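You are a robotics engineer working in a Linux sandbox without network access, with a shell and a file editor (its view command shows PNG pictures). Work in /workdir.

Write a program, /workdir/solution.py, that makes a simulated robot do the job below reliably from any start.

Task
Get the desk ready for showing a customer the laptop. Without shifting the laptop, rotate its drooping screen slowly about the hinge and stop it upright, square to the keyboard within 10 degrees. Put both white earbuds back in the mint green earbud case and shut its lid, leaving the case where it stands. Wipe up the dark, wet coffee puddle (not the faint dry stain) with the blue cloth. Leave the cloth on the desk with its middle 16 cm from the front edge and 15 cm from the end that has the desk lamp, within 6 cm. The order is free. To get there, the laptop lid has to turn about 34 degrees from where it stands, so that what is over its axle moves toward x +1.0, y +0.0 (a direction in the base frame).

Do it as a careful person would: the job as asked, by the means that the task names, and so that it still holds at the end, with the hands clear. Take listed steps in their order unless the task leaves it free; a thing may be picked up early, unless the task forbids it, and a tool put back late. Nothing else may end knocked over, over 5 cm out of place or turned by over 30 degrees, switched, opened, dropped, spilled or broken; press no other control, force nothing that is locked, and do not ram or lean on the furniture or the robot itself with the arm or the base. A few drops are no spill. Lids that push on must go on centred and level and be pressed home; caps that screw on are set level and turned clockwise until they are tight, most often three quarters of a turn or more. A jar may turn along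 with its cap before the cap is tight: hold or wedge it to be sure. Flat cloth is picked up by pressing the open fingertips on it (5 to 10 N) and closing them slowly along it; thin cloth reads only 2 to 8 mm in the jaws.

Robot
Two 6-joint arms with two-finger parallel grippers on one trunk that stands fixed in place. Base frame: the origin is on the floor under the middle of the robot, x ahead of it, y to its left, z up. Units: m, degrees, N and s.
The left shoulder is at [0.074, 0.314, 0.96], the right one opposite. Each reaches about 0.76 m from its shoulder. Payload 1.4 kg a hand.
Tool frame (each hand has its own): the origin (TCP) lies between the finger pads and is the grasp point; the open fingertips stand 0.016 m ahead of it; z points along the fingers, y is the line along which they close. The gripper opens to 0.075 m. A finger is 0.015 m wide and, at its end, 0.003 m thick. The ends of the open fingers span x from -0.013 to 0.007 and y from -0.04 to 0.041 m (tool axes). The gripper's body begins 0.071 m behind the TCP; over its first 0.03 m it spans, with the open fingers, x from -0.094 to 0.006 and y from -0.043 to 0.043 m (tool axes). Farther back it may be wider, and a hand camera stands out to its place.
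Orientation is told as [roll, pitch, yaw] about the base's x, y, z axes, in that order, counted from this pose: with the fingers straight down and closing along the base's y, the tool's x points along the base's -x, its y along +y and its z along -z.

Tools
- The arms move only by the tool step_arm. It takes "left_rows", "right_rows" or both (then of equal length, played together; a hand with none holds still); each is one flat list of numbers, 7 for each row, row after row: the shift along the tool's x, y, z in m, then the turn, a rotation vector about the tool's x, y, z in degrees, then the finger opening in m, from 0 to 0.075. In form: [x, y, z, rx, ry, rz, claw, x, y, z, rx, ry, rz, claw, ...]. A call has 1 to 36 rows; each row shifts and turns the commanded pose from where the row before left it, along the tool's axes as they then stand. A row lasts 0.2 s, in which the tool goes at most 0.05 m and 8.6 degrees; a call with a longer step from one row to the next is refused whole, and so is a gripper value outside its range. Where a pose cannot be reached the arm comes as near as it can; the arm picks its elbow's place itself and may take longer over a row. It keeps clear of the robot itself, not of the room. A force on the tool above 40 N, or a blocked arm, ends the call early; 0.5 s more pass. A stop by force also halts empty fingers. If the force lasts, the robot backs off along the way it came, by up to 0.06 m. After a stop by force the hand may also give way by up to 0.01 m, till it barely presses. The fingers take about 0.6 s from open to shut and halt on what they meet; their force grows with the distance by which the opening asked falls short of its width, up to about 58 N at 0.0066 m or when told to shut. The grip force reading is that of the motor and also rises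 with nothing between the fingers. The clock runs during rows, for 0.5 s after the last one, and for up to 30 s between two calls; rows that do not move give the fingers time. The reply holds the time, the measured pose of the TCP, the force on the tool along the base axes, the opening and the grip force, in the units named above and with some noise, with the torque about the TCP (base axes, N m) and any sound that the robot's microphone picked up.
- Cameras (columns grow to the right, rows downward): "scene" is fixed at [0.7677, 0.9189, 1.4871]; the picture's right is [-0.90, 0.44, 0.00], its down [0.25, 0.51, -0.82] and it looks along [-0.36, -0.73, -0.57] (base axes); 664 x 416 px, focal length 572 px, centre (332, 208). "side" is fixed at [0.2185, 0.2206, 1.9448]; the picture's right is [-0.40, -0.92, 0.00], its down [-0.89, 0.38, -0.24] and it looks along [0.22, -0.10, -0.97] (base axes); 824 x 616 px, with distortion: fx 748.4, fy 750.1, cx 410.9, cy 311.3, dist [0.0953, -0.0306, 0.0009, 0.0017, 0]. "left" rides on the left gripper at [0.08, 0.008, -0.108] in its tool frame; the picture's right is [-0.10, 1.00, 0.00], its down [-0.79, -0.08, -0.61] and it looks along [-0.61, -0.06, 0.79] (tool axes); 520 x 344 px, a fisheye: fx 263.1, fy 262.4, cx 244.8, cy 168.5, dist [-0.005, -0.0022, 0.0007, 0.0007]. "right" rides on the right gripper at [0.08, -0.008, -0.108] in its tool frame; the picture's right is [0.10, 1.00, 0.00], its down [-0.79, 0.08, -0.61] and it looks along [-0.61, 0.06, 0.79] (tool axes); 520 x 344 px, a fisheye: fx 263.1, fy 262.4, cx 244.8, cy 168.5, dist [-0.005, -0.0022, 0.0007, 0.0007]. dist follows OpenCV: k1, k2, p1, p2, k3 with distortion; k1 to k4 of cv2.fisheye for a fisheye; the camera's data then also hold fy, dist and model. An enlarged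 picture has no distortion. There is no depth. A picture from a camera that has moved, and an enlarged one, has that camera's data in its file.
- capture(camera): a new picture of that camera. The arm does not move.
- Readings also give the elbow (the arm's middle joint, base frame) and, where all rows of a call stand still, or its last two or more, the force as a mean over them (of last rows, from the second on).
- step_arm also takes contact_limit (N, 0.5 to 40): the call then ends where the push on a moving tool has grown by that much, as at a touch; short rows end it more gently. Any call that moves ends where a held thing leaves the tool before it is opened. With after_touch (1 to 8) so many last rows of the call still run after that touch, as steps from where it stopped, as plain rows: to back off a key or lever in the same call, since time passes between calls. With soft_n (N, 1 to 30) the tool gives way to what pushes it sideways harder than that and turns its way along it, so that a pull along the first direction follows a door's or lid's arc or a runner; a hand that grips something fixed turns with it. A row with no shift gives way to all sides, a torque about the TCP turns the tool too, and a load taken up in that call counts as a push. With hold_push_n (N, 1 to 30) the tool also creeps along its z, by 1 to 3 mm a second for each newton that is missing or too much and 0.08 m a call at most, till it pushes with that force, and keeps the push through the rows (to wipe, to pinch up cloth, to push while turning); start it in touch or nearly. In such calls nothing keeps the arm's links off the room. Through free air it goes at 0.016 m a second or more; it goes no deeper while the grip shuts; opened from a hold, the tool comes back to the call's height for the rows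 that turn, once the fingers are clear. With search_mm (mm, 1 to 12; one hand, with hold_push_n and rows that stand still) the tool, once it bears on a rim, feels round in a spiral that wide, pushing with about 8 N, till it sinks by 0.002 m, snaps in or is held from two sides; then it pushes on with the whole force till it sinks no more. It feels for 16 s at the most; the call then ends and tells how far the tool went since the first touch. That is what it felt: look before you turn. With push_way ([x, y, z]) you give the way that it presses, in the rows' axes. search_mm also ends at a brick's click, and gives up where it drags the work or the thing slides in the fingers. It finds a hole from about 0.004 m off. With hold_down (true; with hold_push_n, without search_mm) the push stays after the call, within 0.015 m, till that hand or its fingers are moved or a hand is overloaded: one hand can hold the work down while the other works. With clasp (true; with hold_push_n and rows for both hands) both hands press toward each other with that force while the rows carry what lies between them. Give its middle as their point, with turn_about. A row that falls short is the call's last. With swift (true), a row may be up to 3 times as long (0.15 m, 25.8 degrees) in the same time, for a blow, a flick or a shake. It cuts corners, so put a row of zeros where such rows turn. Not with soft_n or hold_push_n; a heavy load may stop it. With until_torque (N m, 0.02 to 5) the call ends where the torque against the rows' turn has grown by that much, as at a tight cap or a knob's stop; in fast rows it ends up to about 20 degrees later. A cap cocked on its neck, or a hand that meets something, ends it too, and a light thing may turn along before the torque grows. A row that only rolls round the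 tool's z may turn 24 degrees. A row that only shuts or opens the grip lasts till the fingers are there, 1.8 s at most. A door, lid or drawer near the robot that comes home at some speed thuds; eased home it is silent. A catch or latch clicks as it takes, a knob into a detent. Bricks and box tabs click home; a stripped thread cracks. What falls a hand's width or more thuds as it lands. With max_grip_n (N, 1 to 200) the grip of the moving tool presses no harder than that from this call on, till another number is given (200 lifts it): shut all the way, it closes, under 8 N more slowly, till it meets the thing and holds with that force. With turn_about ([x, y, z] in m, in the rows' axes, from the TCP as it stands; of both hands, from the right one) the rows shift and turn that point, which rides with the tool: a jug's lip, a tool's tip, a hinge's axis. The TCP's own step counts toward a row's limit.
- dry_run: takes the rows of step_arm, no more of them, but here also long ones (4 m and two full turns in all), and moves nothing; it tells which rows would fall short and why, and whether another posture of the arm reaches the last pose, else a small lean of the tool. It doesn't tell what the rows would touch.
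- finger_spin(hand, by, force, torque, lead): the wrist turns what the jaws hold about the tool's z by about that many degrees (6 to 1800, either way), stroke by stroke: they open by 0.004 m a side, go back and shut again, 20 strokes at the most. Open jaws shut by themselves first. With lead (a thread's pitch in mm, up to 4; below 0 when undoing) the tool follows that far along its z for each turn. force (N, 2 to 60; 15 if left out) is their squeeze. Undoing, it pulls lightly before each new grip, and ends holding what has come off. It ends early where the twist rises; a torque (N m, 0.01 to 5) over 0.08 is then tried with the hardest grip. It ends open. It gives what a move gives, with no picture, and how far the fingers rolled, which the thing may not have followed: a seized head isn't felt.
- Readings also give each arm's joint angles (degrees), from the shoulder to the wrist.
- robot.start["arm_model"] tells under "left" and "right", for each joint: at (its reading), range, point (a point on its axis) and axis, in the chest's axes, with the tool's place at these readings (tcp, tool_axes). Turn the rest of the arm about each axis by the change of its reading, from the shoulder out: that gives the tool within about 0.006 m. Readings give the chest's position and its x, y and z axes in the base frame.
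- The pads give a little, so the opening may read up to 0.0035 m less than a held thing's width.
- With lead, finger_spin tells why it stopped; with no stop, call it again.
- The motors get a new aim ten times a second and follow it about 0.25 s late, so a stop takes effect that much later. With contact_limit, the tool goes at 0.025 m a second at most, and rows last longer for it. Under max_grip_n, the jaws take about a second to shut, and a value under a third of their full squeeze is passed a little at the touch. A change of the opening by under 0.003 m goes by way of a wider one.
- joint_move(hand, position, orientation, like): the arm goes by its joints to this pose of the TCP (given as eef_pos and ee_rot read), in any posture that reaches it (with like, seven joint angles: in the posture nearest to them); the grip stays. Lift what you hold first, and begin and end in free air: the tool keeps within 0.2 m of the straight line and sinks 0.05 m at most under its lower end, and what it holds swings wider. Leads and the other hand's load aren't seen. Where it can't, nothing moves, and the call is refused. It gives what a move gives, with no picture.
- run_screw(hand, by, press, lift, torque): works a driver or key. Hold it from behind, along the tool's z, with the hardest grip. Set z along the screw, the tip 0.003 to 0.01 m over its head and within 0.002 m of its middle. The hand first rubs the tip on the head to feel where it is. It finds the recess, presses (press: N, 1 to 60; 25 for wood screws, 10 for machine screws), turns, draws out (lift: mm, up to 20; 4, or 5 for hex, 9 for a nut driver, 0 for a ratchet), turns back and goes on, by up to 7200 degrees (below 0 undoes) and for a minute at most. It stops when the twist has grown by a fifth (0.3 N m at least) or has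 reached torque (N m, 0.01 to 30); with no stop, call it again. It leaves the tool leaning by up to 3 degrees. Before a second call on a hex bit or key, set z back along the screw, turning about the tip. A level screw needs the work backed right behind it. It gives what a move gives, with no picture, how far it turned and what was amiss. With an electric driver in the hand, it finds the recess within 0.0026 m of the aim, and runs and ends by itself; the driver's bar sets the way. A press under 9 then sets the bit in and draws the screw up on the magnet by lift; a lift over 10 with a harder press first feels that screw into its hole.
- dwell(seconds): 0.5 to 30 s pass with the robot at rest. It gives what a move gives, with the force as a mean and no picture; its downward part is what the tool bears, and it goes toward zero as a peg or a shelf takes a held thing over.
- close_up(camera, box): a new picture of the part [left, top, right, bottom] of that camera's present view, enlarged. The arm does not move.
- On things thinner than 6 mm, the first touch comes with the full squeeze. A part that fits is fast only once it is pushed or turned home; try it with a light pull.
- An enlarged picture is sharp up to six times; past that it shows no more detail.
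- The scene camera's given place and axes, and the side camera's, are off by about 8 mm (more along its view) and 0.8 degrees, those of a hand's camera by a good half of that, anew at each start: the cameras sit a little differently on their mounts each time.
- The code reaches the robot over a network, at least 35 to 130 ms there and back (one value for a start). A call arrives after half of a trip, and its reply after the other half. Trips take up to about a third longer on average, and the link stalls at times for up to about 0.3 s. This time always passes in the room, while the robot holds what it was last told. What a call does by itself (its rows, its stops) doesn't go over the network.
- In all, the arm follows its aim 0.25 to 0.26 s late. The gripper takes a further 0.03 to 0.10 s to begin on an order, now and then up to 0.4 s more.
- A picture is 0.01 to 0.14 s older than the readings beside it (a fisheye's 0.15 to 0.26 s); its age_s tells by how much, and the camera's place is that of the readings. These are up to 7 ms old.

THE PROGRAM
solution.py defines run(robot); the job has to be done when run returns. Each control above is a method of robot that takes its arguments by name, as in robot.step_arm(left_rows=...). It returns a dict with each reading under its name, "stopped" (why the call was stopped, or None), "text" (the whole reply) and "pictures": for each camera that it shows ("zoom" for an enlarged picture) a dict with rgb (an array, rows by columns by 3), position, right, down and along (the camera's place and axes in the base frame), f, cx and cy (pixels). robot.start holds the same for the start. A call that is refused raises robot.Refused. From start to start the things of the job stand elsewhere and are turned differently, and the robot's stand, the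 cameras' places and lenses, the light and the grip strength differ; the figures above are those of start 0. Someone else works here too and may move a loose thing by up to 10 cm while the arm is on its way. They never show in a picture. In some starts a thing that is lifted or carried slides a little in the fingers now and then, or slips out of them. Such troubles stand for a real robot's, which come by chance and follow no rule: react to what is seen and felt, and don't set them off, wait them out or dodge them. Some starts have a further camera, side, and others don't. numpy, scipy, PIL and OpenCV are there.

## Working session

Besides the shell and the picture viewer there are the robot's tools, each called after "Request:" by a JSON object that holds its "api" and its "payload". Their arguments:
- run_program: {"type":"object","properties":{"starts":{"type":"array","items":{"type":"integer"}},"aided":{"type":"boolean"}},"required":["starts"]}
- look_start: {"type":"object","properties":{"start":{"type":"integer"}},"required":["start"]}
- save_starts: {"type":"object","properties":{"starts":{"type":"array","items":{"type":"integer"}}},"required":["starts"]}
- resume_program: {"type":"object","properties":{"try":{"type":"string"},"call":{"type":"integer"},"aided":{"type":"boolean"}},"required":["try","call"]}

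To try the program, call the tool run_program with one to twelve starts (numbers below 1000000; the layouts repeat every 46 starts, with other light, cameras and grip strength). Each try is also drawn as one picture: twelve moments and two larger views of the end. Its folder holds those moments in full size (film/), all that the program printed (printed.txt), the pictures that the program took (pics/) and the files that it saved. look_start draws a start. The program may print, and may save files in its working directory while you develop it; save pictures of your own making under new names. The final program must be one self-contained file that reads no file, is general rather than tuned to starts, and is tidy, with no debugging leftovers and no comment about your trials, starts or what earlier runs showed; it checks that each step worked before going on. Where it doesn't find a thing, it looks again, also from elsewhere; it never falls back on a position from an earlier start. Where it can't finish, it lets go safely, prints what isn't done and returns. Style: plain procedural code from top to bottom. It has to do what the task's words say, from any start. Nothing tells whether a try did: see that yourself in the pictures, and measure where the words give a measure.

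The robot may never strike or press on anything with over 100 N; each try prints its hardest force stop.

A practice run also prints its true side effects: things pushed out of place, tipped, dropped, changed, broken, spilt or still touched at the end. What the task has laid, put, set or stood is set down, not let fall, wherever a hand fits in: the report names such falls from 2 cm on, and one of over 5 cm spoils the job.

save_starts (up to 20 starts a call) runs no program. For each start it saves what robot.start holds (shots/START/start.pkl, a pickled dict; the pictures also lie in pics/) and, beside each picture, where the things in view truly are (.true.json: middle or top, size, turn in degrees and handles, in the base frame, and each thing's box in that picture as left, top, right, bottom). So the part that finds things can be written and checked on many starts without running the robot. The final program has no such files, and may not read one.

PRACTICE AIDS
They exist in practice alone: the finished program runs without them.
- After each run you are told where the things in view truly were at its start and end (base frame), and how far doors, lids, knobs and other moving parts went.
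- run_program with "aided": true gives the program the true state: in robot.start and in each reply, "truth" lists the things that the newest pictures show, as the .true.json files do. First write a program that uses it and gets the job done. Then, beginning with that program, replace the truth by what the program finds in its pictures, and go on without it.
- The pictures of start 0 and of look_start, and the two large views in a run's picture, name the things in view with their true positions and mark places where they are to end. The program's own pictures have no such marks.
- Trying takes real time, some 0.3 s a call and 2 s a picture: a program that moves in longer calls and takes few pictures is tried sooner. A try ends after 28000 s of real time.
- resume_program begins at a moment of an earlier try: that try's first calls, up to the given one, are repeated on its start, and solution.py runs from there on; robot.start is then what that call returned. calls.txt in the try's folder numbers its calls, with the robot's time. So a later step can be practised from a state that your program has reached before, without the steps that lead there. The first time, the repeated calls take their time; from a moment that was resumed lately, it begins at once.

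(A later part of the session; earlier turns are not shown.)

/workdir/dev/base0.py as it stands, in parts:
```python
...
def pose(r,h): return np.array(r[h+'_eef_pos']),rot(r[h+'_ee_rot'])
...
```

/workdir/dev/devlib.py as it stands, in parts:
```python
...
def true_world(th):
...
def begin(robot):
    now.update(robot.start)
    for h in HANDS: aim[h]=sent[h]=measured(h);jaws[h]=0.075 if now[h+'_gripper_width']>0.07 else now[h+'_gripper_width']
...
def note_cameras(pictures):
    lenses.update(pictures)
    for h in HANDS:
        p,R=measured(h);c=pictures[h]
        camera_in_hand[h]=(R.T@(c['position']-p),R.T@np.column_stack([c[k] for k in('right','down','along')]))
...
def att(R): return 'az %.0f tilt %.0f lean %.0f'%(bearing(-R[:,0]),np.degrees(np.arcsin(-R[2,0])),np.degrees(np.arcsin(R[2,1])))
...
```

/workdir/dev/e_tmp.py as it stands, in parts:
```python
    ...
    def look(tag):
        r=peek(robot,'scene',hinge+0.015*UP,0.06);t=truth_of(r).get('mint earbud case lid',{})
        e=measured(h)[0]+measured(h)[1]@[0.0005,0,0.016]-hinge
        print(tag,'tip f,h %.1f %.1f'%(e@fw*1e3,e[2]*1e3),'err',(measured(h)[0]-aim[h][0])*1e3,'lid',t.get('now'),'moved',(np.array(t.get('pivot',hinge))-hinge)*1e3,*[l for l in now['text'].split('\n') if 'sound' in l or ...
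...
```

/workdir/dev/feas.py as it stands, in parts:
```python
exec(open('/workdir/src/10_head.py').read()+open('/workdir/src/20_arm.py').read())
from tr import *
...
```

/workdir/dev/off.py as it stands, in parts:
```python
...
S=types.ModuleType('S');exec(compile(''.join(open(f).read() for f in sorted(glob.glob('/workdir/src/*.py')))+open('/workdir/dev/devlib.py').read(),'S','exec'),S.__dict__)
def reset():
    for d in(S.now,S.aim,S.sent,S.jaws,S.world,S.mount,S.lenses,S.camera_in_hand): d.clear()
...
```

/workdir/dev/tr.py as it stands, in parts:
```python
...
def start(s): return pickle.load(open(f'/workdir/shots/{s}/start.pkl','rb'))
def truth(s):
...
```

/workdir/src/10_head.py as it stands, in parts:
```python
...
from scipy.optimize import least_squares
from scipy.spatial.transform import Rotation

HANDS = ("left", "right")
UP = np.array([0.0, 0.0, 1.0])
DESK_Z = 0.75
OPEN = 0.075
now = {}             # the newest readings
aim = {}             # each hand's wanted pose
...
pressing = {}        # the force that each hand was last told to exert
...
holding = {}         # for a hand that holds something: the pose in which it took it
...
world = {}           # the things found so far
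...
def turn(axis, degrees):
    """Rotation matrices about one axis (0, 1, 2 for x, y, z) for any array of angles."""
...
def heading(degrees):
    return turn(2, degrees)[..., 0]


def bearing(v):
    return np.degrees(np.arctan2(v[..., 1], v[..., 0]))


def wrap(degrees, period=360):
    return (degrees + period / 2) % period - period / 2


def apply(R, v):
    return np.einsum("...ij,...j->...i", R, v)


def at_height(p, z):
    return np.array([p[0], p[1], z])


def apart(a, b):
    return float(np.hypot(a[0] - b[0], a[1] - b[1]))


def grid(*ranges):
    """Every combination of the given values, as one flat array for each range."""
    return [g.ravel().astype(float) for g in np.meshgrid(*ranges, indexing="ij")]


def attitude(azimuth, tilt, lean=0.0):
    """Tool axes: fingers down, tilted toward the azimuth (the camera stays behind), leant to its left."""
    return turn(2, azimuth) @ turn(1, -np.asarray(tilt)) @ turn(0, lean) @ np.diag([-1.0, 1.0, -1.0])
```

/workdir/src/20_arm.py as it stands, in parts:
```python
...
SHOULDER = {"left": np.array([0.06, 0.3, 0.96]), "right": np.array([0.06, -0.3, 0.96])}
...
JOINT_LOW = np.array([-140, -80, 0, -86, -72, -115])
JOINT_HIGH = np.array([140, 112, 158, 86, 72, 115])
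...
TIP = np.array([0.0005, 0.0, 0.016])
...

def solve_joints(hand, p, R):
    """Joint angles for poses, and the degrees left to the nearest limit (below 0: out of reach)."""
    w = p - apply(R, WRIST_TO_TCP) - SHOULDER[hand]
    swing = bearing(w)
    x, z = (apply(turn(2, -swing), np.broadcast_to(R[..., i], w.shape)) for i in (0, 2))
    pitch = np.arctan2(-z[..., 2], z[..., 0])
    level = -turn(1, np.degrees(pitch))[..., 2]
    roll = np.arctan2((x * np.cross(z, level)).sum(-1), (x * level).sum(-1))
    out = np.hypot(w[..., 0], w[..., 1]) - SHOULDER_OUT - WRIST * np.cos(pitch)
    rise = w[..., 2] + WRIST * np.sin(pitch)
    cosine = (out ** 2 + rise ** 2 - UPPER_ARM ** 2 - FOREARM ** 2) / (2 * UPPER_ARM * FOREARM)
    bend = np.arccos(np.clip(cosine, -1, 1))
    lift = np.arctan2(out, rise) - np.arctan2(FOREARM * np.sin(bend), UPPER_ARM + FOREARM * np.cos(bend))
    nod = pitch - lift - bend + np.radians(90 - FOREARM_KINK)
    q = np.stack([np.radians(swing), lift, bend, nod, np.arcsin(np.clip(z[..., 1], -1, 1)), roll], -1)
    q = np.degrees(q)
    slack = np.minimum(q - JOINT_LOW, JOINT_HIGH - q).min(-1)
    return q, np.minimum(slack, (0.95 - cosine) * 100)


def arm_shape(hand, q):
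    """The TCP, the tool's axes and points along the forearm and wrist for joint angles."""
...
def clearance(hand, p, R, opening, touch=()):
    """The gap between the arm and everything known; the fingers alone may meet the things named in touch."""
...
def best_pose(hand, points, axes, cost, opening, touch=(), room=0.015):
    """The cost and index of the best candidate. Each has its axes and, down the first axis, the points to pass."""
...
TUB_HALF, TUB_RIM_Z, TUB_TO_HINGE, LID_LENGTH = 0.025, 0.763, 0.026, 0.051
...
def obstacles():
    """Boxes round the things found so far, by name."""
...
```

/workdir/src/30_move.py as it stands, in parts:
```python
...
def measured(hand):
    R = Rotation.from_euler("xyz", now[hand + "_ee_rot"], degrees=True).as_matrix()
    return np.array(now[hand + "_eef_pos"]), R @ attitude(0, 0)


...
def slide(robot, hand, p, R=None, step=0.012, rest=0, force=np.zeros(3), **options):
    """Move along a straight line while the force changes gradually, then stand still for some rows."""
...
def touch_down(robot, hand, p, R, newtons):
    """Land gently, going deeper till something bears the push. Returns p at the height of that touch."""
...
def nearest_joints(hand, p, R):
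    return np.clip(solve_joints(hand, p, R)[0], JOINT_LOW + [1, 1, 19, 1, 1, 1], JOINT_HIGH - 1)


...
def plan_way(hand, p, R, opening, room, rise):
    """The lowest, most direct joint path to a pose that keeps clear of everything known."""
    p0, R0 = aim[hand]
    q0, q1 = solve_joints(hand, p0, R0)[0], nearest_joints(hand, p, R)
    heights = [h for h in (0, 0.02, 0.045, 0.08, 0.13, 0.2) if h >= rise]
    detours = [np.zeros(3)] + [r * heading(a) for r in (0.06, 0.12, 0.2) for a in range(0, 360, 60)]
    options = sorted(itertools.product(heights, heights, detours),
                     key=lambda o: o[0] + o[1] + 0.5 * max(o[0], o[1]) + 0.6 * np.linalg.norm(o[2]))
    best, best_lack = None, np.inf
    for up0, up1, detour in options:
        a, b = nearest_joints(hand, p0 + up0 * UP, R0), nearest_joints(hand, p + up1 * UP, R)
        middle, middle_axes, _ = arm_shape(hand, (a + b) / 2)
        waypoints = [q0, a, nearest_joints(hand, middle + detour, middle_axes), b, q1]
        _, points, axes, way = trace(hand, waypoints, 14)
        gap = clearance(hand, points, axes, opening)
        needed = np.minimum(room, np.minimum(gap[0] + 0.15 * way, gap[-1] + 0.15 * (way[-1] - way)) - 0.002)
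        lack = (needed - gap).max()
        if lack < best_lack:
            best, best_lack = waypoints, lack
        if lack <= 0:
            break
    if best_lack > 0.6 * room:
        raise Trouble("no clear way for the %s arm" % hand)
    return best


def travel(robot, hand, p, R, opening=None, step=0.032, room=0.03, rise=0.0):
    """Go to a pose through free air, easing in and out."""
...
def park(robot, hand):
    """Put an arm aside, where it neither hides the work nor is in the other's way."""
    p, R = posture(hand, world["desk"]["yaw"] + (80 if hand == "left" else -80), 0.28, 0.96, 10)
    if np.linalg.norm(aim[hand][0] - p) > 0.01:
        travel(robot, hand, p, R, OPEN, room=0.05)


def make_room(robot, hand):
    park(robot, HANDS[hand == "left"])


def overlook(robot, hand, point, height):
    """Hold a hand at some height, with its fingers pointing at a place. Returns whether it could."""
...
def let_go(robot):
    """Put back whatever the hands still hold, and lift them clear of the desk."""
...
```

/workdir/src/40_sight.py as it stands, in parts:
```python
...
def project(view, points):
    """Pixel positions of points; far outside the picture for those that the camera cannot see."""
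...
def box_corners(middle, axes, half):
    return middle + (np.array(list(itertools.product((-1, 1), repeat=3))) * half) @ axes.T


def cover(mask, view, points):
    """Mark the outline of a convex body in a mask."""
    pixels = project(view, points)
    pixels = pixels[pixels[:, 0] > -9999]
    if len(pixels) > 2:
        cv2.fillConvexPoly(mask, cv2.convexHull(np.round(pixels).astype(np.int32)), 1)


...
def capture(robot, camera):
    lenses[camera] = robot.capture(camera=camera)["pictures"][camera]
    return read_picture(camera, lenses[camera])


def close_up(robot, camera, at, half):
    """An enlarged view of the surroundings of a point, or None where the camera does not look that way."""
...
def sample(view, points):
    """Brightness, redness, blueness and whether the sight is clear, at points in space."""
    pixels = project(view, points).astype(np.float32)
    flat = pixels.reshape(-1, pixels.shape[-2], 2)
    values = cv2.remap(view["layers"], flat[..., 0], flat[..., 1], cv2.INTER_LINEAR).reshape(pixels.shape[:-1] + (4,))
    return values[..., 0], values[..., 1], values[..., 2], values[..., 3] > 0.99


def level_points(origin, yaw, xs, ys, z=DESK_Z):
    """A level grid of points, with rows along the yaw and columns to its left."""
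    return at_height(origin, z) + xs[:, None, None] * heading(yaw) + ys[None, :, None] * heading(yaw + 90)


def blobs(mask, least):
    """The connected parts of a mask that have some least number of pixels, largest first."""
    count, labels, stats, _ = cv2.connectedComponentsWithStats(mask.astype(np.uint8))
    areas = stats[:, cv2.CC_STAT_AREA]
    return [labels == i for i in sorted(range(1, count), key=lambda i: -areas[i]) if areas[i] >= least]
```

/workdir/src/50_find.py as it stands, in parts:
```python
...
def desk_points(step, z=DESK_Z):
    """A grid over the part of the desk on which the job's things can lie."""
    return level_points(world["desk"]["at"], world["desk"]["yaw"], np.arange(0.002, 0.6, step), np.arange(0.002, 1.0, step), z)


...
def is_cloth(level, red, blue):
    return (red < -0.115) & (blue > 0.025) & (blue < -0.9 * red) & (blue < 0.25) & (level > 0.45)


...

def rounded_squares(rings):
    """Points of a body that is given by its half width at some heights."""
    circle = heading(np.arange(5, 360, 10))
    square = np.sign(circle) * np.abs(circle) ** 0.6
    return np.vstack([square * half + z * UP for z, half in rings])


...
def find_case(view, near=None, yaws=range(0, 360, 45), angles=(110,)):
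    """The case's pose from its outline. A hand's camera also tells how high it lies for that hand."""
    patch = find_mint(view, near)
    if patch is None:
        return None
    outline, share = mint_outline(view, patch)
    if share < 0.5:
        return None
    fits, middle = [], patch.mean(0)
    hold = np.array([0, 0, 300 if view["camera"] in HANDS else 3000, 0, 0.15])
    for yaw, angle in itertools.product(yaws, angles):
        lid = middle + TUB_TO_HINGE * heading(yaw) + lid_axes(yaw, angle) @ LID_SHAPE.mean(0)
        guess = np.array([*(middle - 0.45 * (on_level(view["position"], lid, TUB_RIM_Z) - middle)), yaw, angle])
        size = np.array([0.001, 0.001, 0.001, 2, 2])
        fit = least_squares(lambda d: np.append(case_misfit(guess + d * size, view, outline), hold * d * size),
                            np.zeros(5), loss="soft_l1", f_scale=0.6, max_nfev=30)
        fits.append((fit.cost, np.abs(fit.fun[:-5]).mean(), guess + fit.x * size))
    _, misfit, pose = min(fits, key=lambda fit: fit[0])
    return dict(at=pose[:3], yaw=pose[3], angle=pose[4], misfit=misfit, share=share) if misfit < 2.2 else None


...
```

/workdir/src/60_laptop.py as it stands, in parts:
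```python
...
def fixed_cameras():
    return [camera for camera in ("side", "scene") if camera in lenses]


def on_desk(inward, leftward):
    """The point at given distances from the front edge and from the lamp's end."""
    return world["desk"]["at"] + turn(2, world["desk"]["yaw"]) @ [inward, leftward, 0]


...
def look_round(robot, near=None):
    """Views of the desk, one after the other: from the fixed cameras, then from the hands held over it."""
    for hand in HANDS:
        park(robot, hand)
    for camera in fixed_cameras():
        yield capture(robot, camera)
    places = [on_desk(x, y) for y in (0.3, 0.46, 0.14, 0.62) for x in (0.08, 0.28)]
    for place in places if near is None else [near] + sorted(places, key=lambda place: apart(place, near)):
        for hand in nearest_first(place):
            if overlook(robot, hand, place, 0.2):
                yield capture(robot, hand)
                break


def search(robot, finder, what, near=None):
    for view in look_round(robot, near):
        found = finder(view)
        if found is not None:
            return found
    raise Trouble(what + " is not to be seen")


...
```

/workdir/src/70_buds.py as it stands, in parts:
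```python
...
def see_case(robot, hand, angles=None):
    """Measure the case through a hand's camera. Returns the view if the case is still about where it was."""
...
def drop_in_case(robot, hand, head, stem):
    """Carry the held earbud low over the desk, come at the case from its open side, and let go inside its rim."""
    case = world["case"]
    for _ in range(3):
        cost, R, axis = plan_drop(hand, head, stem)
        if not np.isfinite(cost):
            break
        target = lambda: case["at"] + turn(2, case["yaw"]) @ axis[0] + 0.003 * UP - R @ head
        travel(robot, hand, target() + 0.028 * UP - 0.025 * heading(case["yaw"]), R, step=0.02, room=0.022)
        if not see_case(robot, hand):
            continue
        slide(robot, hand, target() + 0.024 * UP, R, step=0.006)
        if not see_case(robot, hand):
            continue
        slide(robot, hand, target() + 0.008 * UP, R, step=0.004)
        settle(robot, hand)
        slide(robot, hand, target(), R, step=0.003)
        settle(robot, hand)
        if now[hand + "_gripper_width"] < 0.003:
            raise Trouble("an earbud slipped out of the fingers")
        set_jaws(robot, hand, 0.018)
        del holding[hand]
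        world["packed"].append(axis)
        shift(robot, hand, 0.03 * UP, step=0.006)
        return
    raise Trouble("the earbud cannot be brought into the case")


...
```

View /workdir/view/a.png

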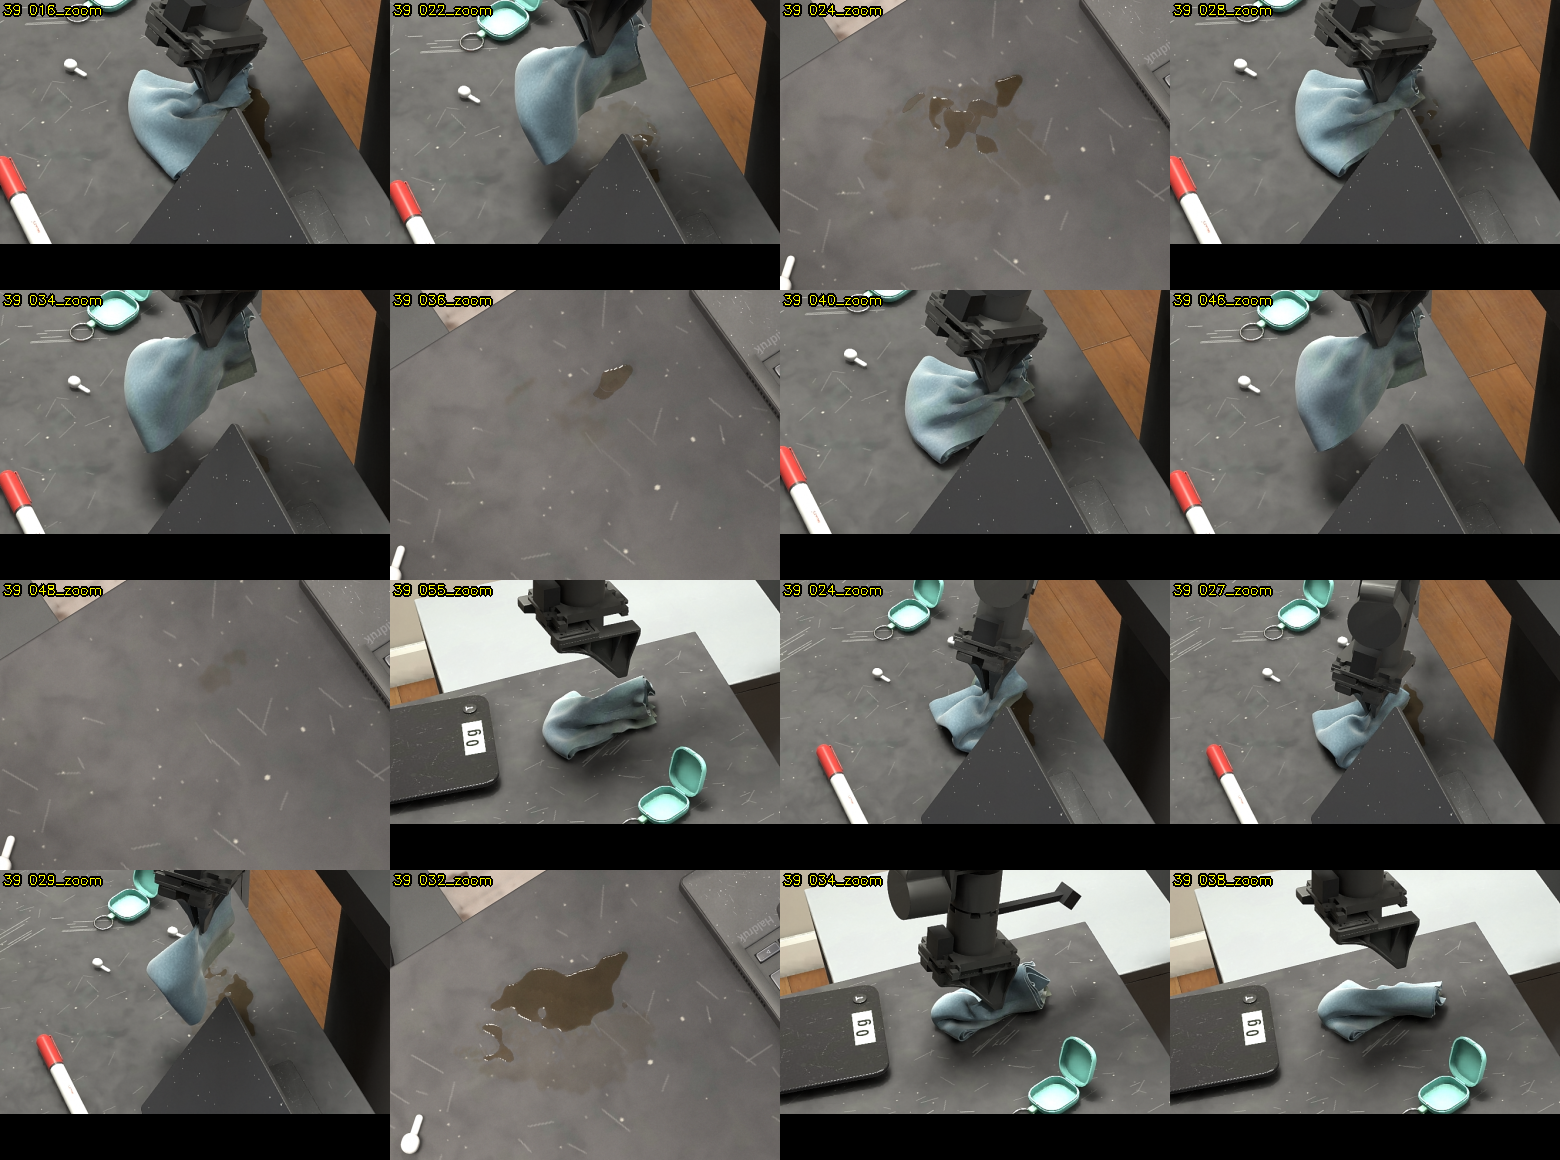

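```bash
cd /workdir; python3 - <<'E'
import re
def sub(f,a,b):
    s=open(f).read();assert s.count(a)==1,(f,a,s.count(a));open(f,'w').write(s.replace(a,b))
sub('src/20_arm.py','def solve_joints(hand, p, R):','def solve_joints(hand, p, R, straightest=1.0):')
sub('src/20_arm.py','np.clip(cosine, -1, 1)','np.clip(cosine, -1, straightest)')
sub('src/30_move.py','''    return np.clip(solve_joints(hand, p, R)[0], JOINT_LOW + [1, 1, 19, 1, 1, 1], JOINT_HIGH - 1)''',
'''    return np.clip(solve_joints(hand, p, R, 0.96)[0], JOINT_LOW, JOINT_HIGH)''')
sub('src/30_move.py','''    q0, q1 = solve_joints(hand, p0, R0)[0], nearest_joints(hand, p, R)
''','''    q0, q1 = solve_joints(hand, p0, R0)[0], nearest_joints(hand, p, R)
    if np.linalg.norm(arm_shape(hand, q1)[0] - p) > 0.005:
        raise Trouble("the %s arm does not reach far enough" % hand)
''')
sub('src/30_move.py','''    if np.linalg.norm(aim[hand][0] - p) > 0.01:''','''    if hand not in holding and np.linalg.norm(aim[hand][0] - p) > 0.01:''')
sub('src/70_buds.py','''        travel(robot, hand, target() + 0.028 * UP - 0.025 * heading(case["yaw"]), R, step=0.02, room=0.022)
        if not see_case(robot, hand):
            continue
        slide(robot, hand, target() + 0.024 * UP, R, step=0.006)
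        if not see_case(robot, hand):
            continue
''','''        travel(robot, hand, target() + 0.025 * UP, R, step=0.02, room=0.025)
        if not see_case(robot, hand):
            continue
        slide(robot, hand, target() + 0.018 * UP, R, step=0.006)
        if not see_case(robot, hand):
            continue
''')
sub('src/70_buds.py','''    """Carry the held earbud low over the desk, come at the case from its open side, and let go inside its rim."""''','''    """Carry the held earbud low over the desk, home in on the case, and let go inside its rim."""''')
sub('src/50_find.py','''    return dict(at=pose[:3], yaw=pose[3], angle=pose[4], misfit=misfit, share=share) if misfit < 2.2 else None''',
'''    if misfit > 2.2 or abs(pose[2] - TUB_RIM_Z) > 0.02:
        return None
    return dict(at=pose[:3], yaw=pose[3], angle=pose[4], misfit=misfit, share=share)''')
sub('src/50_find.py','''def rounded_squares(rings):''','''def find_cloth_shift(view, cloth):
    """How far the cloth lies from the points that it was thought to cover, though part of it may be hidden."""
    span = np.arange(-0.12, 0.121, 0.006)
    shifts = np.stack(grid(span, span, [0]), -1)
    *colour, clear = sample(view, shifts[:, None] + cloth[::len(cloth) // 200 + 1])
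    match = (clear * (2 * is_cloth(*colour) - 1)).mean(-1) - 0.7 * np.linalg.norm(shifts, axis=1)
    return shifts[match.argmax()] if match.max() > 0.15 else None


def find_wet(view):
    """The points in and round the puddle's place that still show coffee, or None if that place is hidden."""
    points = desk_points(0.002)[12:]
    level, red, blue, clear = sample(view, points)
    screen = np.zeros_like(view["clear"])
    for box in obstacles().get("screen", []):
        cover(screen, view, box_corners(*box))
    clear &= cv2.remap(screen, project(view, points).astype(np.float32), None, cv2.INTER_NEAREST) == 0
    clear &= ~ndimage.binary_dilation(ndimage.binary_opening(is_cloth(level, red, blue), iterations=2), iterations=8)
    away = cKDTree(world["puddle"]).query(points, distance_upper_bound=0.05)[0]
    if not np.any(away < 0.015) or clear[away < 0.015].mean() < 0.97:
        return None
    tint = cv2.GaussianBlur(red - blue, (0, 0), 1.0)
    wet = clear & (away < 0.03) & (tint - np.percentile(tint[clear & (away < 0.05)], 30) > 0.12)
    wet &= ~ndimage.binary_propagation(np.arange(len(wet))[:, None] + 0 * wet == 0, mask=tint > 0.3)
    return points[sum(blobs(wet, 10), np.zeros_like(wet))]


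def rounded_squares(rings):''')
sub('src/10_head.py','from scipy.spatial.transform','from scipy.spatial import cKDTree\nfrom scipy.spatial.transform')
sub('src/60_laptop.py','''            if overlook(robot, hand, place, 0.2):''','''            if hand not in holding and overlook(robot, hand, place, 0.2):''')
E
cat > src/80_cloth.py <<'E'


# ---------------------------------------------------------------- the cloth and the puddle

CLOTH_GOAL = (0.16, 0.15)
CARRY_Z, WAD_Z = DESK_Z + 0.17, DESK_Z + 0.02
WAD_HALF, WAD_AHEAD, WIPE_RADIUS = np.array([0.085, 0.05]), 0.015, 0.035


def plan_cloth_pose(hand, places, costs, opening, leans, sweep=None):
    """The cost and the pose of the best way to bring the fingertips straight down to one of some places. With sweep,
    they hold the cloth, whose middle is to come there and to move that far all round without meeting the case."""
    index, swing, tilt, lean = grid(range(len(places)), np.arange(-90, 91, 15), np.arange(-18, 43, 6), leans)
    place, cost = places[index.astype(int)], costs[index.astype(int)]
    outward = bearing(place - SHOULDER[hand])
    R = attitude(outward + swing, tilt, lean)
    p = place - apply(R, TIP)
    cost = cost + (swing / 45) ** 2 + ((tilt - 25) / 20) ** 2 + (lean / 10) ** 2
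    if sweep is not None:
        p -= WAD_AHEAD * heading(outward + swing)
    if sweep is not None and "case" in world:
        beyond = np.abs(apply(turn(2, -outward - swing), world["case"]["at"] - place))[:, :2] - WAD_HALF
        cost += (np.maximum(sweep + 0.045 - np.linalg.norm(np.maximum(beyond, 0), axis=1), 0) / 0.007) ** 2
    around = [p + (sweep or 0) * heading(outward + a) for a in (90, 270, 180, 0)]
    points = np.array([around[2], p * [1, 1, 0] + CARRY_Z * UP, *around])
    cost, k = best_pose(hand, points, R, cost, opening, ("desk",))
    return cost, p[k], R[k]


def plan_pinch(hand, cloth):
    off = np.arange(0, 0.031, 0.005)
    middle = at_height(cloth.mean(0), DESK_Z + 0.008)
    return plan_cloth_pose(hand, middle - off[:, None] * heading(bearing(middle - SHOULDER[hand])), (off / 0.015) ** 2, OPEN, [0])


def plan_wipe(hand, wet):
    return plan_cloth_pose(hand, at_height(wet.mean(0), WAD_Z)[None], np.zeros(1), 0.01, np.arange(-24, 25, 12), WIPE_RADIUS)


def plan_laying(hand):
    """As near to the cloth's place as the hand gets, with room left round the case."""
    inward, leftward = grid(np.arange(-0.02, 0.041, 0.02), np.r_[-0.035, -0.02:0.041:0.02, 0.1, 0.16])
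    places = np.array([at_height(on_desk(CLOTH_GOAL[0] + x, CLOTH_GOAL[1] + y), WAD_Z) for x, y in zip(inward, leftward)])
    return plan_cloth_pose(hand, places, np.minimum(np.hypot(inward, leftward) / 0.015, 4 + 10 * leftward) ** 2, 0.06, [-12, 0, 12], 0)


def plan_drag(hand, cloth):
    """The cost, the pose and the stroke of the best way to pull a far cloth nearer with the closed fingertips."""
    middle = cloth.mean(0)
    outward = bearing(middle - SHOULDER[hand])
    slant, length = grid(np.arange(-30, 31, 10), np.arange(0.03, 0.121, 0.01))
    strokes = -length[:, None] * heading((outward + world["desk"]["yaw"]) / 2 + slant)
    left = np.linalg.norm((middle + strokes - SHOULDER[hand])[:, :2], axis=1)
    cost = (length / 0.06) ** 2 + (slant / 25) ** 2 + (np.maximum(left - 0.66, 0) / 0.012) ** 2
    if "case" in world:
        gap = np.linalg.norm((cloth[::7] + strokes[:, None] - world["case"]["at"])[..., :2], axis=-1).min(1)
        cost += (np.maximum(0.05 - gap, 0) / 0.006) ** 2
    stroke, least = strokes[cost.argmin()], cost.min()
    off, swing, tilt, lean = grid(np.arange(0.01, 0.061, 0.005), [-90, -75, -60, 60, 75, 90], np.arange(-20, 31, 10), np.arange(30, 61, 5))
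    R = attitude(outward + swing, tilt, -np.sign(swing) * lean)
    p = at_height(middle, DESK_Z + 0.006) - off[:, None] * heading(outward) - apply(R, TIP)
    cost = ((off - 0.025) / 0.015) ** 2 + (lean / 40) ** 2 + (tilt / 30) ** 2
    cost, k = best_pose(hand, np.array([p + stroke, p + 0.05 * UP, p]), R, cost, 0.0, ("desk",), 0.012)
    return least + cost, p[k], R[k], stroke


def come_over_cloth(robot, hand, p, R, opening):
    """Go to a pose over the cloth and look. Returns how far it lies from where it was seen."""
    make_room(robot, hand)
    travel(robot, hand, p, R, opening, room=0.045)
    offset = find_cloth_shift(capture(robot, hand), world["cloth"])
    if offset is None or np.linalg.norm(offset) > 0.04:
        raise Trouble("the cloth is no longer where it was")
    return offset


def drag_cloth(robot, hand):
    _, p, R, stroke = plan_drag(hand, world["cloth"])
    come_over_cloth(robot, hand, p + 0.05 * UP, R, 0.0)
    slide(robot, hand, p + 0.015 * UP, R, step=0.008)
    p = touch_down(robot, hand, p, R, 4)
    slide(robot, hand, p + stroke, R, step=0.006, rest=2, force=3 * stroke / np.linalg.norm(stroke) - 4 * UP)
    slide(robot, hand, p + stroke + 0.06 * UP, R, step=0.008)


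def pinch_cloth(robot, hand, newtons):
    """Press the open fingertips on the cloth, close them slowly, and lift it clear of the desk."""
    p, R = plan_pinch(hand, world["cloth"])[1:]
    offset = come_over_cloth(robot, hand, p + 0.08 * UP, R, OPEN)
    if solve_joints(hand, p + offset, R)[1] > 0:
        p = p + offset
    slide(robot, hand, p + 0.015 * UP, R, step=0.008)
    p = touch_down(robot, hand, p, R, newtons)
    for opening in np.linspace(OPEN, 0, 6)[1:]:
        set_jaws(robot, hand, opening, rows=2, max_grip_n=200)
    holding[hand] = (p + 0.012 * UP, R)
    slide(robot, hand, at_height(p, CARRY_Z), R)
    check_cloth_held(hand)


def check_cloth_held(hand):
    if now[hand + "_gripper_width"] < 0.0015:
        raise Trouble("the cloth is not in the fingers")


def carry_cloth(robot, hand, p, R):
    travel(robot, hand, at_height(p, CARRY_Z), R, step=0.024, room=0.04)
    check_cloth_held(hand)


def wipe(robot, hand, wet):
    """Press the gathered cloth on the wet place and rub it round in circles that widen and narrow again."""
    cost, p, R = plan_wipe(hand, wet)
    if not np.isfinite(cost):
        raise Trouble("the %s hand does not reach the coffee" % hand)
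    carry_cloth(robot, hand, p, R)
    slide(robot, hand, p + 0.015 * UP, R)
    p = touch_down(robot, hand, p, R, 7)
    angles = np.arange(20, 1081, 20)
    share = np.minimum(1, np.minimum(angles / 180, (1080 - angles) / 540))[:, None]
    follow(robot, hand, p + WIPE_RADIUS * share * heading(angles), [R] * len(angles), 3 * share * heading(angles + 90) - 7 * UP)
    slide(robot, hand, at_height(p, CARRY_Z), R)


def look_for_coffee(robot, view):
    """What is left of the puddle, from an enlarged picture where that takes in all of its place."""
    closer = close_up(robot, view["camera"], world["puddle"].mean(0), 0.11)
    wet = closer and find_wet(closer)
    return find_wet(view) if wet is None else wet


def wipe_up(robot, hand, wet):
    """Wipe, with a look after each round, till no coffee shows."""
    for _ in range(4):
        wipe(robot, hand, wet)
        carry_cloth(robot, hand, *plan_laying(hand)[1:])
        for camera in fixed_cameras():
            left = look_for_coffee(robot, capture(robot, camera))
            if left is not None:
                wet = left
                break
        if not len(wet):
            return


def lay_cloth(robot, hand):
    cost, p, R = plan_laying(hand)
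    if not np.isfinite(cost):
        raise Trouble("the %s hand does not reach the cloth's place" % hand)
    carry_cloth(robot, hand, p, R)
    slide(robot, hand, p + 0.012 * UP, R, step=0.008)
    p = touch_down(robot, hand, p, R, 2)
    set_jaws(robot, hand, 0.06, rows=4)
    del holding[hand]
    slide(robot, hand, p + 0.1 * UP, R, step=0.008)


def use_cloth(robot, wet, newtons):
    """Take the cloth, wipe what is wet and lay it in its place; or, if it lies too far off, pull it nearer."""
    plans = []
    for hand in HANDS:
        later = min(plan_wipe(hand, wet)[0] if len(wet) else 0, 200) + min(plan_laying(hand)[0], 40)
        pinch = plan_pinch(hand, world["cloth"])[0]
        far = not np.isfinite(pinch) and apart(world["cloth"].mean(0), SHOULDER[hand]) > 0.6
        plans.append((later + (10 + plan_drag(hand, world["cloth"])[0] if far else pinch), far, hand))
    cost, far, hand = min(plans)
    if not np.isfinite(cost):
        raise Trouble("neither hand reaches the cloth")
    if far:
        return drag_cloth(robot, hand)
    pinch_cloth(robot, hand, newtons)
    if len(wet) and np.isfinite(plan_wipe(hand, wet)[0]):
        wipe_up(robot, hand, wet)
    lay_cloth(robot, hand)


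def clean_desk(robot):
    wet, reason, newtons = world["puddle"], None, 7
    for _ in range(8):
        try:
            use_cloth(robot, wet, newtons)
        except Trouble as trouble:
            reason, newtons = trouble, min(newtons + 1.5, 10)
            let_go(robot)
        world["cloth"] = search(robot, find_cloth, "the cloth")
        wet = search(robot, lambda view: look_for_coffee(robot, view), "the puddle's place", world["puddle"].mean(0))
        off = apart(world["cloth"].mean(0), on_desk(*CLOTH_GOAL))
        if not len(wet) and off < 0.045:
            return
    raise Trouble("%.0f cm2 of coffee show and the cloth lies %.0f cm off its place (%s)" % (0.04 * len(wet), 100 * off, reason))
E
cat > src/90_run.py <<'E'


# ---------------------------------------------------------------- the job

def find_cloth_and_puddle(robot):
    world["puddle"] = search(robot, find_puddle, "the puddle")
    world["cloth"] = search(robot, find_cloth, "the cloth")


def clear_hands(robot):
    let_go(robot)
    for hand in HANDS:
        park(robot, hand)


def attempt(robot, step, what):
    """Do a step. If it fails, tell what is not done, and leave nothing in the hands."""
    for action, label in ((step, what), (let_go, "letting go")):
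        try:
            action(robot)
        except (Trouble, robot.Refused) as trouble:
            print("Not done: %s (%s)." % (label, trouble))
            if action is let_go:
                return False
    return True


def run(robot):
    attempt(robot, get_ready, "the whole job")
    if "desk" not in world:
        return
    attempt(robot, raise_screen, "setting the laptop's screen upright")
    attempt(robot, find_cloth_and_puddle, "wiping up the puddle and putting the cloth by")
    attempt(robot, pack_case, "putting the earbuds away in their shut case")
    if "cloth" in world:
        attempt(robot, clean_desk, "wiping up the puddle and putting the cloth by")
    attempt(robot, clear_hands, "taking the hands clear of the desk")
E
cat > dev/fake.py <<'E'
# kinematic stand-in: exact motion, vision replaced by truth. usage: fake.py [-v] layouts...
from off import *
import copy,time
class Fake:
    class Refused(Exception): pass
    def __init__(s,n):
        s.n=n;s.start=start(n);s.th=truth(n);s.W=S.true_world(s.th);s.t=0;s.pose={};s.w={h:0.075 for h in S.HANDS};s.held={};s.worst=(1,'');s.slack=(99,'');s.ev=[]
        D=s.W['desk'];s.desk=lambda x,y,z=0:D['at']+S.turn(2,D['yaw'])@[x,y,z]
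        g=np.arange(-0.075,0.075,0.003);s.cloth=S.level_points(s.desk(.38,.335),D['yaw']+10,g,g,0.758).reshape(-1,3)
        P=S.level_points(s.desk(.105,.53),D['yaw'],np.arange(-.05,.05,.002),np.arange(-.05,.05,.002)).reshape(-1,3)
        s.puddle=P[np.linalg.norm(P-P.mean(0),axis=1)<0.045];s.wet=2
    def step_arm(s,left_rows=None,right_rows=None,**k):
        h='left' if left_rows else 'right';rows=np.array(left_rows or right_rows).reshape(-1,7);p,R=s.pose[h];P=[];Rs=[]
        assert len(rows)<=36
        for r in rows:
            assert np.linalg.norm(r[:3])<=0.05 and np.linalg.norm(r[3:6])<=8.6 and 0<=r[6]<=0.075,r
            p=p+R@r[:3];R=R@S.Rotation.from_rotvec(r[3:6],degrees=True).as_matrix();P.append(p);Rs.append(R)
        s.pose[h]=(p,R);s.t+=0.2*len(rows)+0.6;s.w[h]=max(rows[-1,6],s.held.get(h,0))
        out=dict(t=s.t,stopped=None,text='');pa,Ra=S.aim[h]
        out[h+'_eef_pos']=pa;out[h+'_ee_rot']=S.Rotation.from_matrix(Ra@S.attitude(0,0)).as_euler('xyz',degrees=True);out[h+'_gripper_width']=s.w[h]
        return out
def run(n,verbose):
    reset();S.holding.clear();S.pressing.clear();F=Fake(n);W=F.W
    S.begin(F);S.note_cameras(F.start['pictures'])
    for h in S.HANDS: F.pose[h]=S.measured(h)
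    orig=dict(S.__dict__)
    def ev(*a): F.ev.append(' '.join(str(x) for x in a))
    def follow(robot,hand,points,axes,force=np.zeros(3),**k):
        P,R=np.array(points),np.array(axes);sl=S.solve_joints(hand,P,R)[1].min();tag=sys._getframe(1).f_code.co_name
        f=sys._getframe(1)
        while f.f_code.co_name in('slide','shift','travel','touch_down','g'): f=f.f_back
        tag+='/'+f.f_code.co_name
        if sl<F.slack[0]: F.slack=(sl,tag)
        saved=dict(S.world);S.world.update({k:W[k] for k in('laptop','case','buds')})
        touch={'turn_screen':('screen',),'pick_bud':('desk',0,1),'drop_in_case':('tub',),'shut_lid':('tub','lid')}.get(f.f_code.co_name,('desk',)) if not tag.startswith('travel') else ()
        g=S.clearance(hand,P,R,F.w[hand],touch).min()
        S.world.clear();S.world.update(saved)
        if g<F.worst[0]: F.worst=(g,tag)
        orig['follow'](robot,hand,points,axes,force,**k)
    S.follow=follow
    S.settle=lambda *a,**k:None
    S.capture=lambda r,c:dict(camera=c);S.close_up=lambda r,c,*a:dict(camera=c)
    S.read_picture=lambda c,p:dict(camera=c);S.find_mount=lambda *a:np.zeros(3);S.find_desk=lambda v:copy.deepcopy(W['desk'])
    S.find_laptop=lambda v:copy.deepcopy(W['laptop'])
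    def turn_screen(r,a,b):
        S.world['laptop']=W['laptop'];orig['turn_screen'](r,a,b)
    S.turn_screen=turn_screen
    S.find_case=lambda *a,**k:copy.deepcopy(W['case']);S.find_mint=lambda *a:None
    S.find_buds=lambda v:[dict(b,likeness=.9,contrast=.7) for b in copy.deepcopy(W['buds'])]
    S.trace_buds=lambda v,near,reach:[dict(b,edges=1) for b in copy.deepcopy(W['buds']) if S.apart(b['at'],near)<reach] or [dict(at=near,yaw=0,edges=0)]
    S.find_puddle=lambda v:F.puddle;S.find_cloth=lambda v:F.cloth.copy();S.find_cloth_shift=lambda *a:np.zeros(3)
    S.find_wet=lambda v:F.puddle if F.wet>0 else F.puddle[:0]
    def set_jaws(robot,h,opening,*a,**k):
        p,R=S.aim[h];who=sys._getframe(1).f_code.co_name
        if opening==0 and who=='pick_bud':
            i=int(np.argmin([S.apart(b['at'],p) for b in W['buds']]));b=W['buds'].pop(i);F.held[h]=0.011;F.bud=(R.T@(b['at']-p),R.T@S.heading(b['yaw']));ev('pick',h[0],S.att(R))
        elif opening==0 and who=='pinch_cloth':
            F.held[h]=0.006;ev('pinch',h[0],S.att(R),'off %.0f'%(1e3*S.apart(p+R@S.TIP,F.cloth.mean(0))))
        elif opening>0.012 and h in F.held:
            if F.held.pop(h)==0.011:
                if who!='drop_in_case': W['buds'].append(dict(at=S.at_height(p+R@F.bud[0],S.BUD_Z),yaw=S.bearing(R@F.bud[1])));ev('RELAY',h[0])
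                else: ev('drop',h[0],'swing %.0f'%S.wrap(S.bearing(-R[:,0])-W['case']['yaw']),S.att(R))
            else:
                F.cloth=F.cloth+(p+R@S.TIP+0.015*S.heading(S.bearing(-R[:,0]))-F.cloth.mean(0))*[1,1,0];ev('lay',h[0],S.att(R),'off %.0f'%(1e3*S.apart(F.cloth.mean(0),F.desk(.16,.15))))
        return orig['set_jaws'](robot,h,opening,*a,**k)
    S.set_jaws=set_jaws
    def shut_lid(r):
        h=orig['shut_lid'](r);W['case']['angle']=0;ev('lid',h[0],S.att(S.aim[h][1]));return h
    S.shut_lid=shut_lid
    def wipe(r,h,wet):
        orig['wipe'](r,h,wet);F.wet-=1
        if F.wet==0: ev('wipe',h[0],S.att(S.aim[h][1]),'cost %.1f'%S.plan_wipe(h,wet)[0])
    S.wipe=wipe
    def drag(r,h):
        c,p,R,st=S.plan_drag(h,S.world['cloth']);orig['drag_cloth'](r,h);ev('DRAG',h[0],S.att(R),'off %.0f len %.0f cost %.1f'%(1e3*S.apart(p+R@S.TIP,F.cloth.mean(0)),1e3*np.linalg.norm(st),c));F.cloth=F.cloth+st
    S.drag_cloth=drag
    class Trouble(Exception):
        def __init__(s,m): super().__init__(m);f=sys._getframe(1);ev('TROUBLE',m,[g.f_code.co_name for g in(f,f.f_back,f.f_back.f_back)])
    S.Trouble=Trouble
    t=time.time();S.run(F);S.__dict__.update(orig)
    flags=[e for e in F.ev if e.split()[0].isupper()]
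    print(n,'t %.0f cpu %.0f gap %.0f %s slack %.1f %s'%(F.t,time.time()-t,F.worst[0]*1e3,F.worst[1],*F.slack),*(['\n   '+e for e in F.ev] if verbose else sorted(set(flags))),flush=True)
if __name__=='__main__':
    a=sys.argv[1:];v='-v' in a
    for n in [int(x) for x in a if x!='-v'] or range(46): run(n,v)
E
cd dev; python3 fake.py -v 8 0 42
```

```text
8 t 256 cpu 22 gap 10 slide/drop_in_case slack -1.2 slide/shut_lid 
   pick r az 73 tilt 24 lean -5 
   drop r swing 135 az -30 tilt 12 lean 0 
   pick l az 28 tilt 18 lean -0 
   drop l swing 165 az 0 tilt 24 lean 0 
   lid l az -75 tilt 10 lean 15 
   DRAG l az 62 tilt -0 lean -40 off 30 len 50 cost 2.0 
   pinch r az 25 tilt 42 lean 0 off 10 
   wipe r az 52 tilt 30 lean 0 cost 0.1 
   lay r az 11 tilt 24 lean -0 off 0
0 t 257 cpu 18 gap 10 slide/drop_in_case slack -1.0 travel/pick_bud 
   pick l az 23 tilt 12 lean -0 
   drop l swing -60 az -66 tilt 18 lean 0 
   pick l az -74 tilt 36 lean 10 
   drop l swing -30 az -36 tilt 36 lean 10 
   lid l az 69 tilt -15 lean -14 
   DRAG l az 64 tilt 10 lean -54 off 25 len 100 cost 6.0 
   pinch r az 26 tilt 42 lean -0 off 15 
   wipe r az 34 tilt 36 lean 0 cost 0.9 
   lay r az 10 tilt 24 lean -0 off 0
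42 t 269 cpu 19 gap 0 travel/pick_bud slack 2.9 travel/park 
   pick r az 84 tilt -18 lean 17 
   drop r swing -135 az -96 tilt 6 lean -6 
   pick r az 31 tilt 12 lean -0 
   drop r swing -120 az -81 tilt 6 lean -0 
   lid r az -51 tilt -0 lean -15 
   pinch r az -33 tilt 24 lean 0 off 0 
   wipe r az 54 tilt 24 lean 0 cost 0.6 
   lay r az -76 tilt -6 lean 0 off 0
```

```bash
cd /workdir/dev; export OMP_NUM_THREADS=1 OPENBLAS_NUM_THREADS=1; (python3 fake.py -v $(seq 0 2 45) > /tmp/f0.txt 2>&1 &  python3 fake.py -v $(seq 1 2 45) > /tmp/f1.txt 2>&1; wait); cat /tmp/f0.txt /tmp/f1.txt | grep -v '^   [a-z]' | grep -v DRAG | cut -c1-170
```

```text
0 t 257 cpu 20 gap 10 slide/drop_in_case slack -1.0 travel/pick_bud 
2 t 257 cpu 27 gap 11 slide/drop_in_case slack -1.0 travel/pick_bud 
4 t 250 cpu 25 gap 11 slide/drop_in_case slack -1.0 travel/pick_bud 
6 t 256 cpu 18 gap 12 slide/drop_in_case slack -1.0 travel/overlook 
8 t 256 cpu 24 gap 10 slide/drop_in_case slack -1.2 slide/shut_lid 
10 t 257 cpu 22 gap 12 slide/drop_in_case slack -1.0 travel/pick_bud 
12 t 267 cpu 11 gap 11 slide/pinch_cloth slack -0.9 travel/overlook 
14 t 269 cpu 22 gap 12 slide/drop_in_case slack -0.7 travel/pick_bud 
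16 t 256 cpu 19 gap 12 slide/drop_in_case slack 4.3 travel/pick_bud 
Not done: putting the earbuds away in their shut case (neither hand can get at the lid of the case).
18 t 236 cpu 17 gap 11 slide/drop_in_case slack -1.0 travel/pick_bud 
   TROUBLE neither hand can get at the lid of the case ['shut_lid', 'shut_lid', 'pack_case'] 
20 t 267 cpu 23 gap 11 slide/drop_in_case slack -0.7 travel/come_over_cloth 
22 t 259 cpu 27 gap 12 slide/drop_in_case slack -0.6 travel/pick_bud 
24 t 238 cpu 20 gap 10 travel/get_ready slack -0.9 travel/overlook 
26 t 266 cpu 26 gap 8 slide/drop_in_case slack -0.9 travel/pick_bud 
28 t 231 cpu 17 gap 8 slide/drop_in_case slack 6.3 slide/pinch_cloth 
30 t 259 cpu 19 gap 12 slide/drop_in_case slack 4.1 travel/pick_bud 
32 t 260 cpu 31 gap 12 slide/drop_in_case slack -0.7 travel/come_over_cloth 
Not done: putting the earbuds away in their shut case (neither hand can get at the lid of the case).
34 t 237 cpu 16 gap 11 slide/drop_in_case slack -0.5 travel/pick_bud 
   TROUBLE neither hand can get at the lid of the case ['shut_lid', 'shut_lid', 'pack_case'] 
36 t 260 cpu 26 gap 11 slide/drop_in_case slack -1.0 travel/pick_bud 
38 t 263 cpu 19 gap 12 slide/drop_in_case slack 3.0 travel/pick_bud 
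40 t 256 cpu 27 gap 5 slide/pick_bud slack -0.4 travel/pick_bud 
42 t 269 cpu 20 gap 0 travel/pick_bud slack 2.9 travel/park 
44 t 263 cpu 26 gap 11 slide/drop_in_case slack -0.7 travel/overlook 
1 t 252 cpu 28 gap 12 slide/drop_in_case slack -0.1 travel/pick_bud 
Not done: putting the earbuds away in their shut case (neither hand can get at the lid of the case).
3 t 234 cpu 18 gap 12 slide/drop_in_case slack -0.5 travel/pick_bud 
   TROUBLE neither hand can get at the lid of the case ['shut_lid', 'shut_lid', 'pack_case'] 
5 t 264 cpu 14 gap 12 slide/drop_in_case slack -1.0 travel/overlook 
7 t 264 cpu 18 gap 2 travel/look_at_laptop slack 2.1 travel/park 
9 t 266 cpu 21 gap 12 slide/drop_in_case slack -0.5 travel/overlook 
11 t 228 cpu 15 gap 12 slide/drop_in_case slack 4.9 travel/pick_bud 
13 t 255 cpu 17 gap 12 slide/drop_in_case slack 5.3 slide/pinch_cloth 
15 t 248 cpu 11 gap 2 travel/look_at_laptop slack 2.9 travel/park 
17 t 234 cpu 11 gap 12 slide/drop_in_case slack -1.0 travel/pick_bud 
19 t 262 cpu 24 gap 12 slide/drop_in_case slack -0.6 travel/pick_bud 
21 t 256 cpu 26 gap 8 slide/drop_in_case slack -1.0 travel/drop_in_case 
23 t 257 cpu 23 gap 12 slide/drop_in_case slack -1.0 travel/pick_bud 
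25 t 262 cpu 27 gap 11 slide/drop_in_case slack -0.9 travel/overlook 
27 t 258 cpu 16 gap 11 slide/drop_in_case slack -1.0 travel/pick_bud 
29 t 227 cpu 16 gap 7 slide/pinch_cloth slack -0.9 travel/overlook 
31 t 266 cpu 28 gap 12 slide/drop_in_case slack -0.7 travel/come_over_cloth 
33 t 252 cpu 22 gap 12 slide/drop_in_case slack -0.0 travel/park 
35 t 252 cpu 29 gap 11 slide/drop_in_case slack -0.6 travel/pick_bud 
37 t 261 cpu 24 gap 11 slide/drop_in_case slack -0.7 travel/come_over_cloth 
39 t 262 cpu 28 gap 12 slide/drop_in_case slack -0.5 travel/overlook 
41 t 259 cpu 27 gap 11 slide/drop_in_case slack -1.0 travel/pick_bud 
43 t 270 cpu 15 gap 12 slide/drop_in_case slack -1.0 travel/pick_bud 
45 t 259 cpu 13 gap 12 slide/drop_in_case slack -0.9 travel/come_over_cloth 
```

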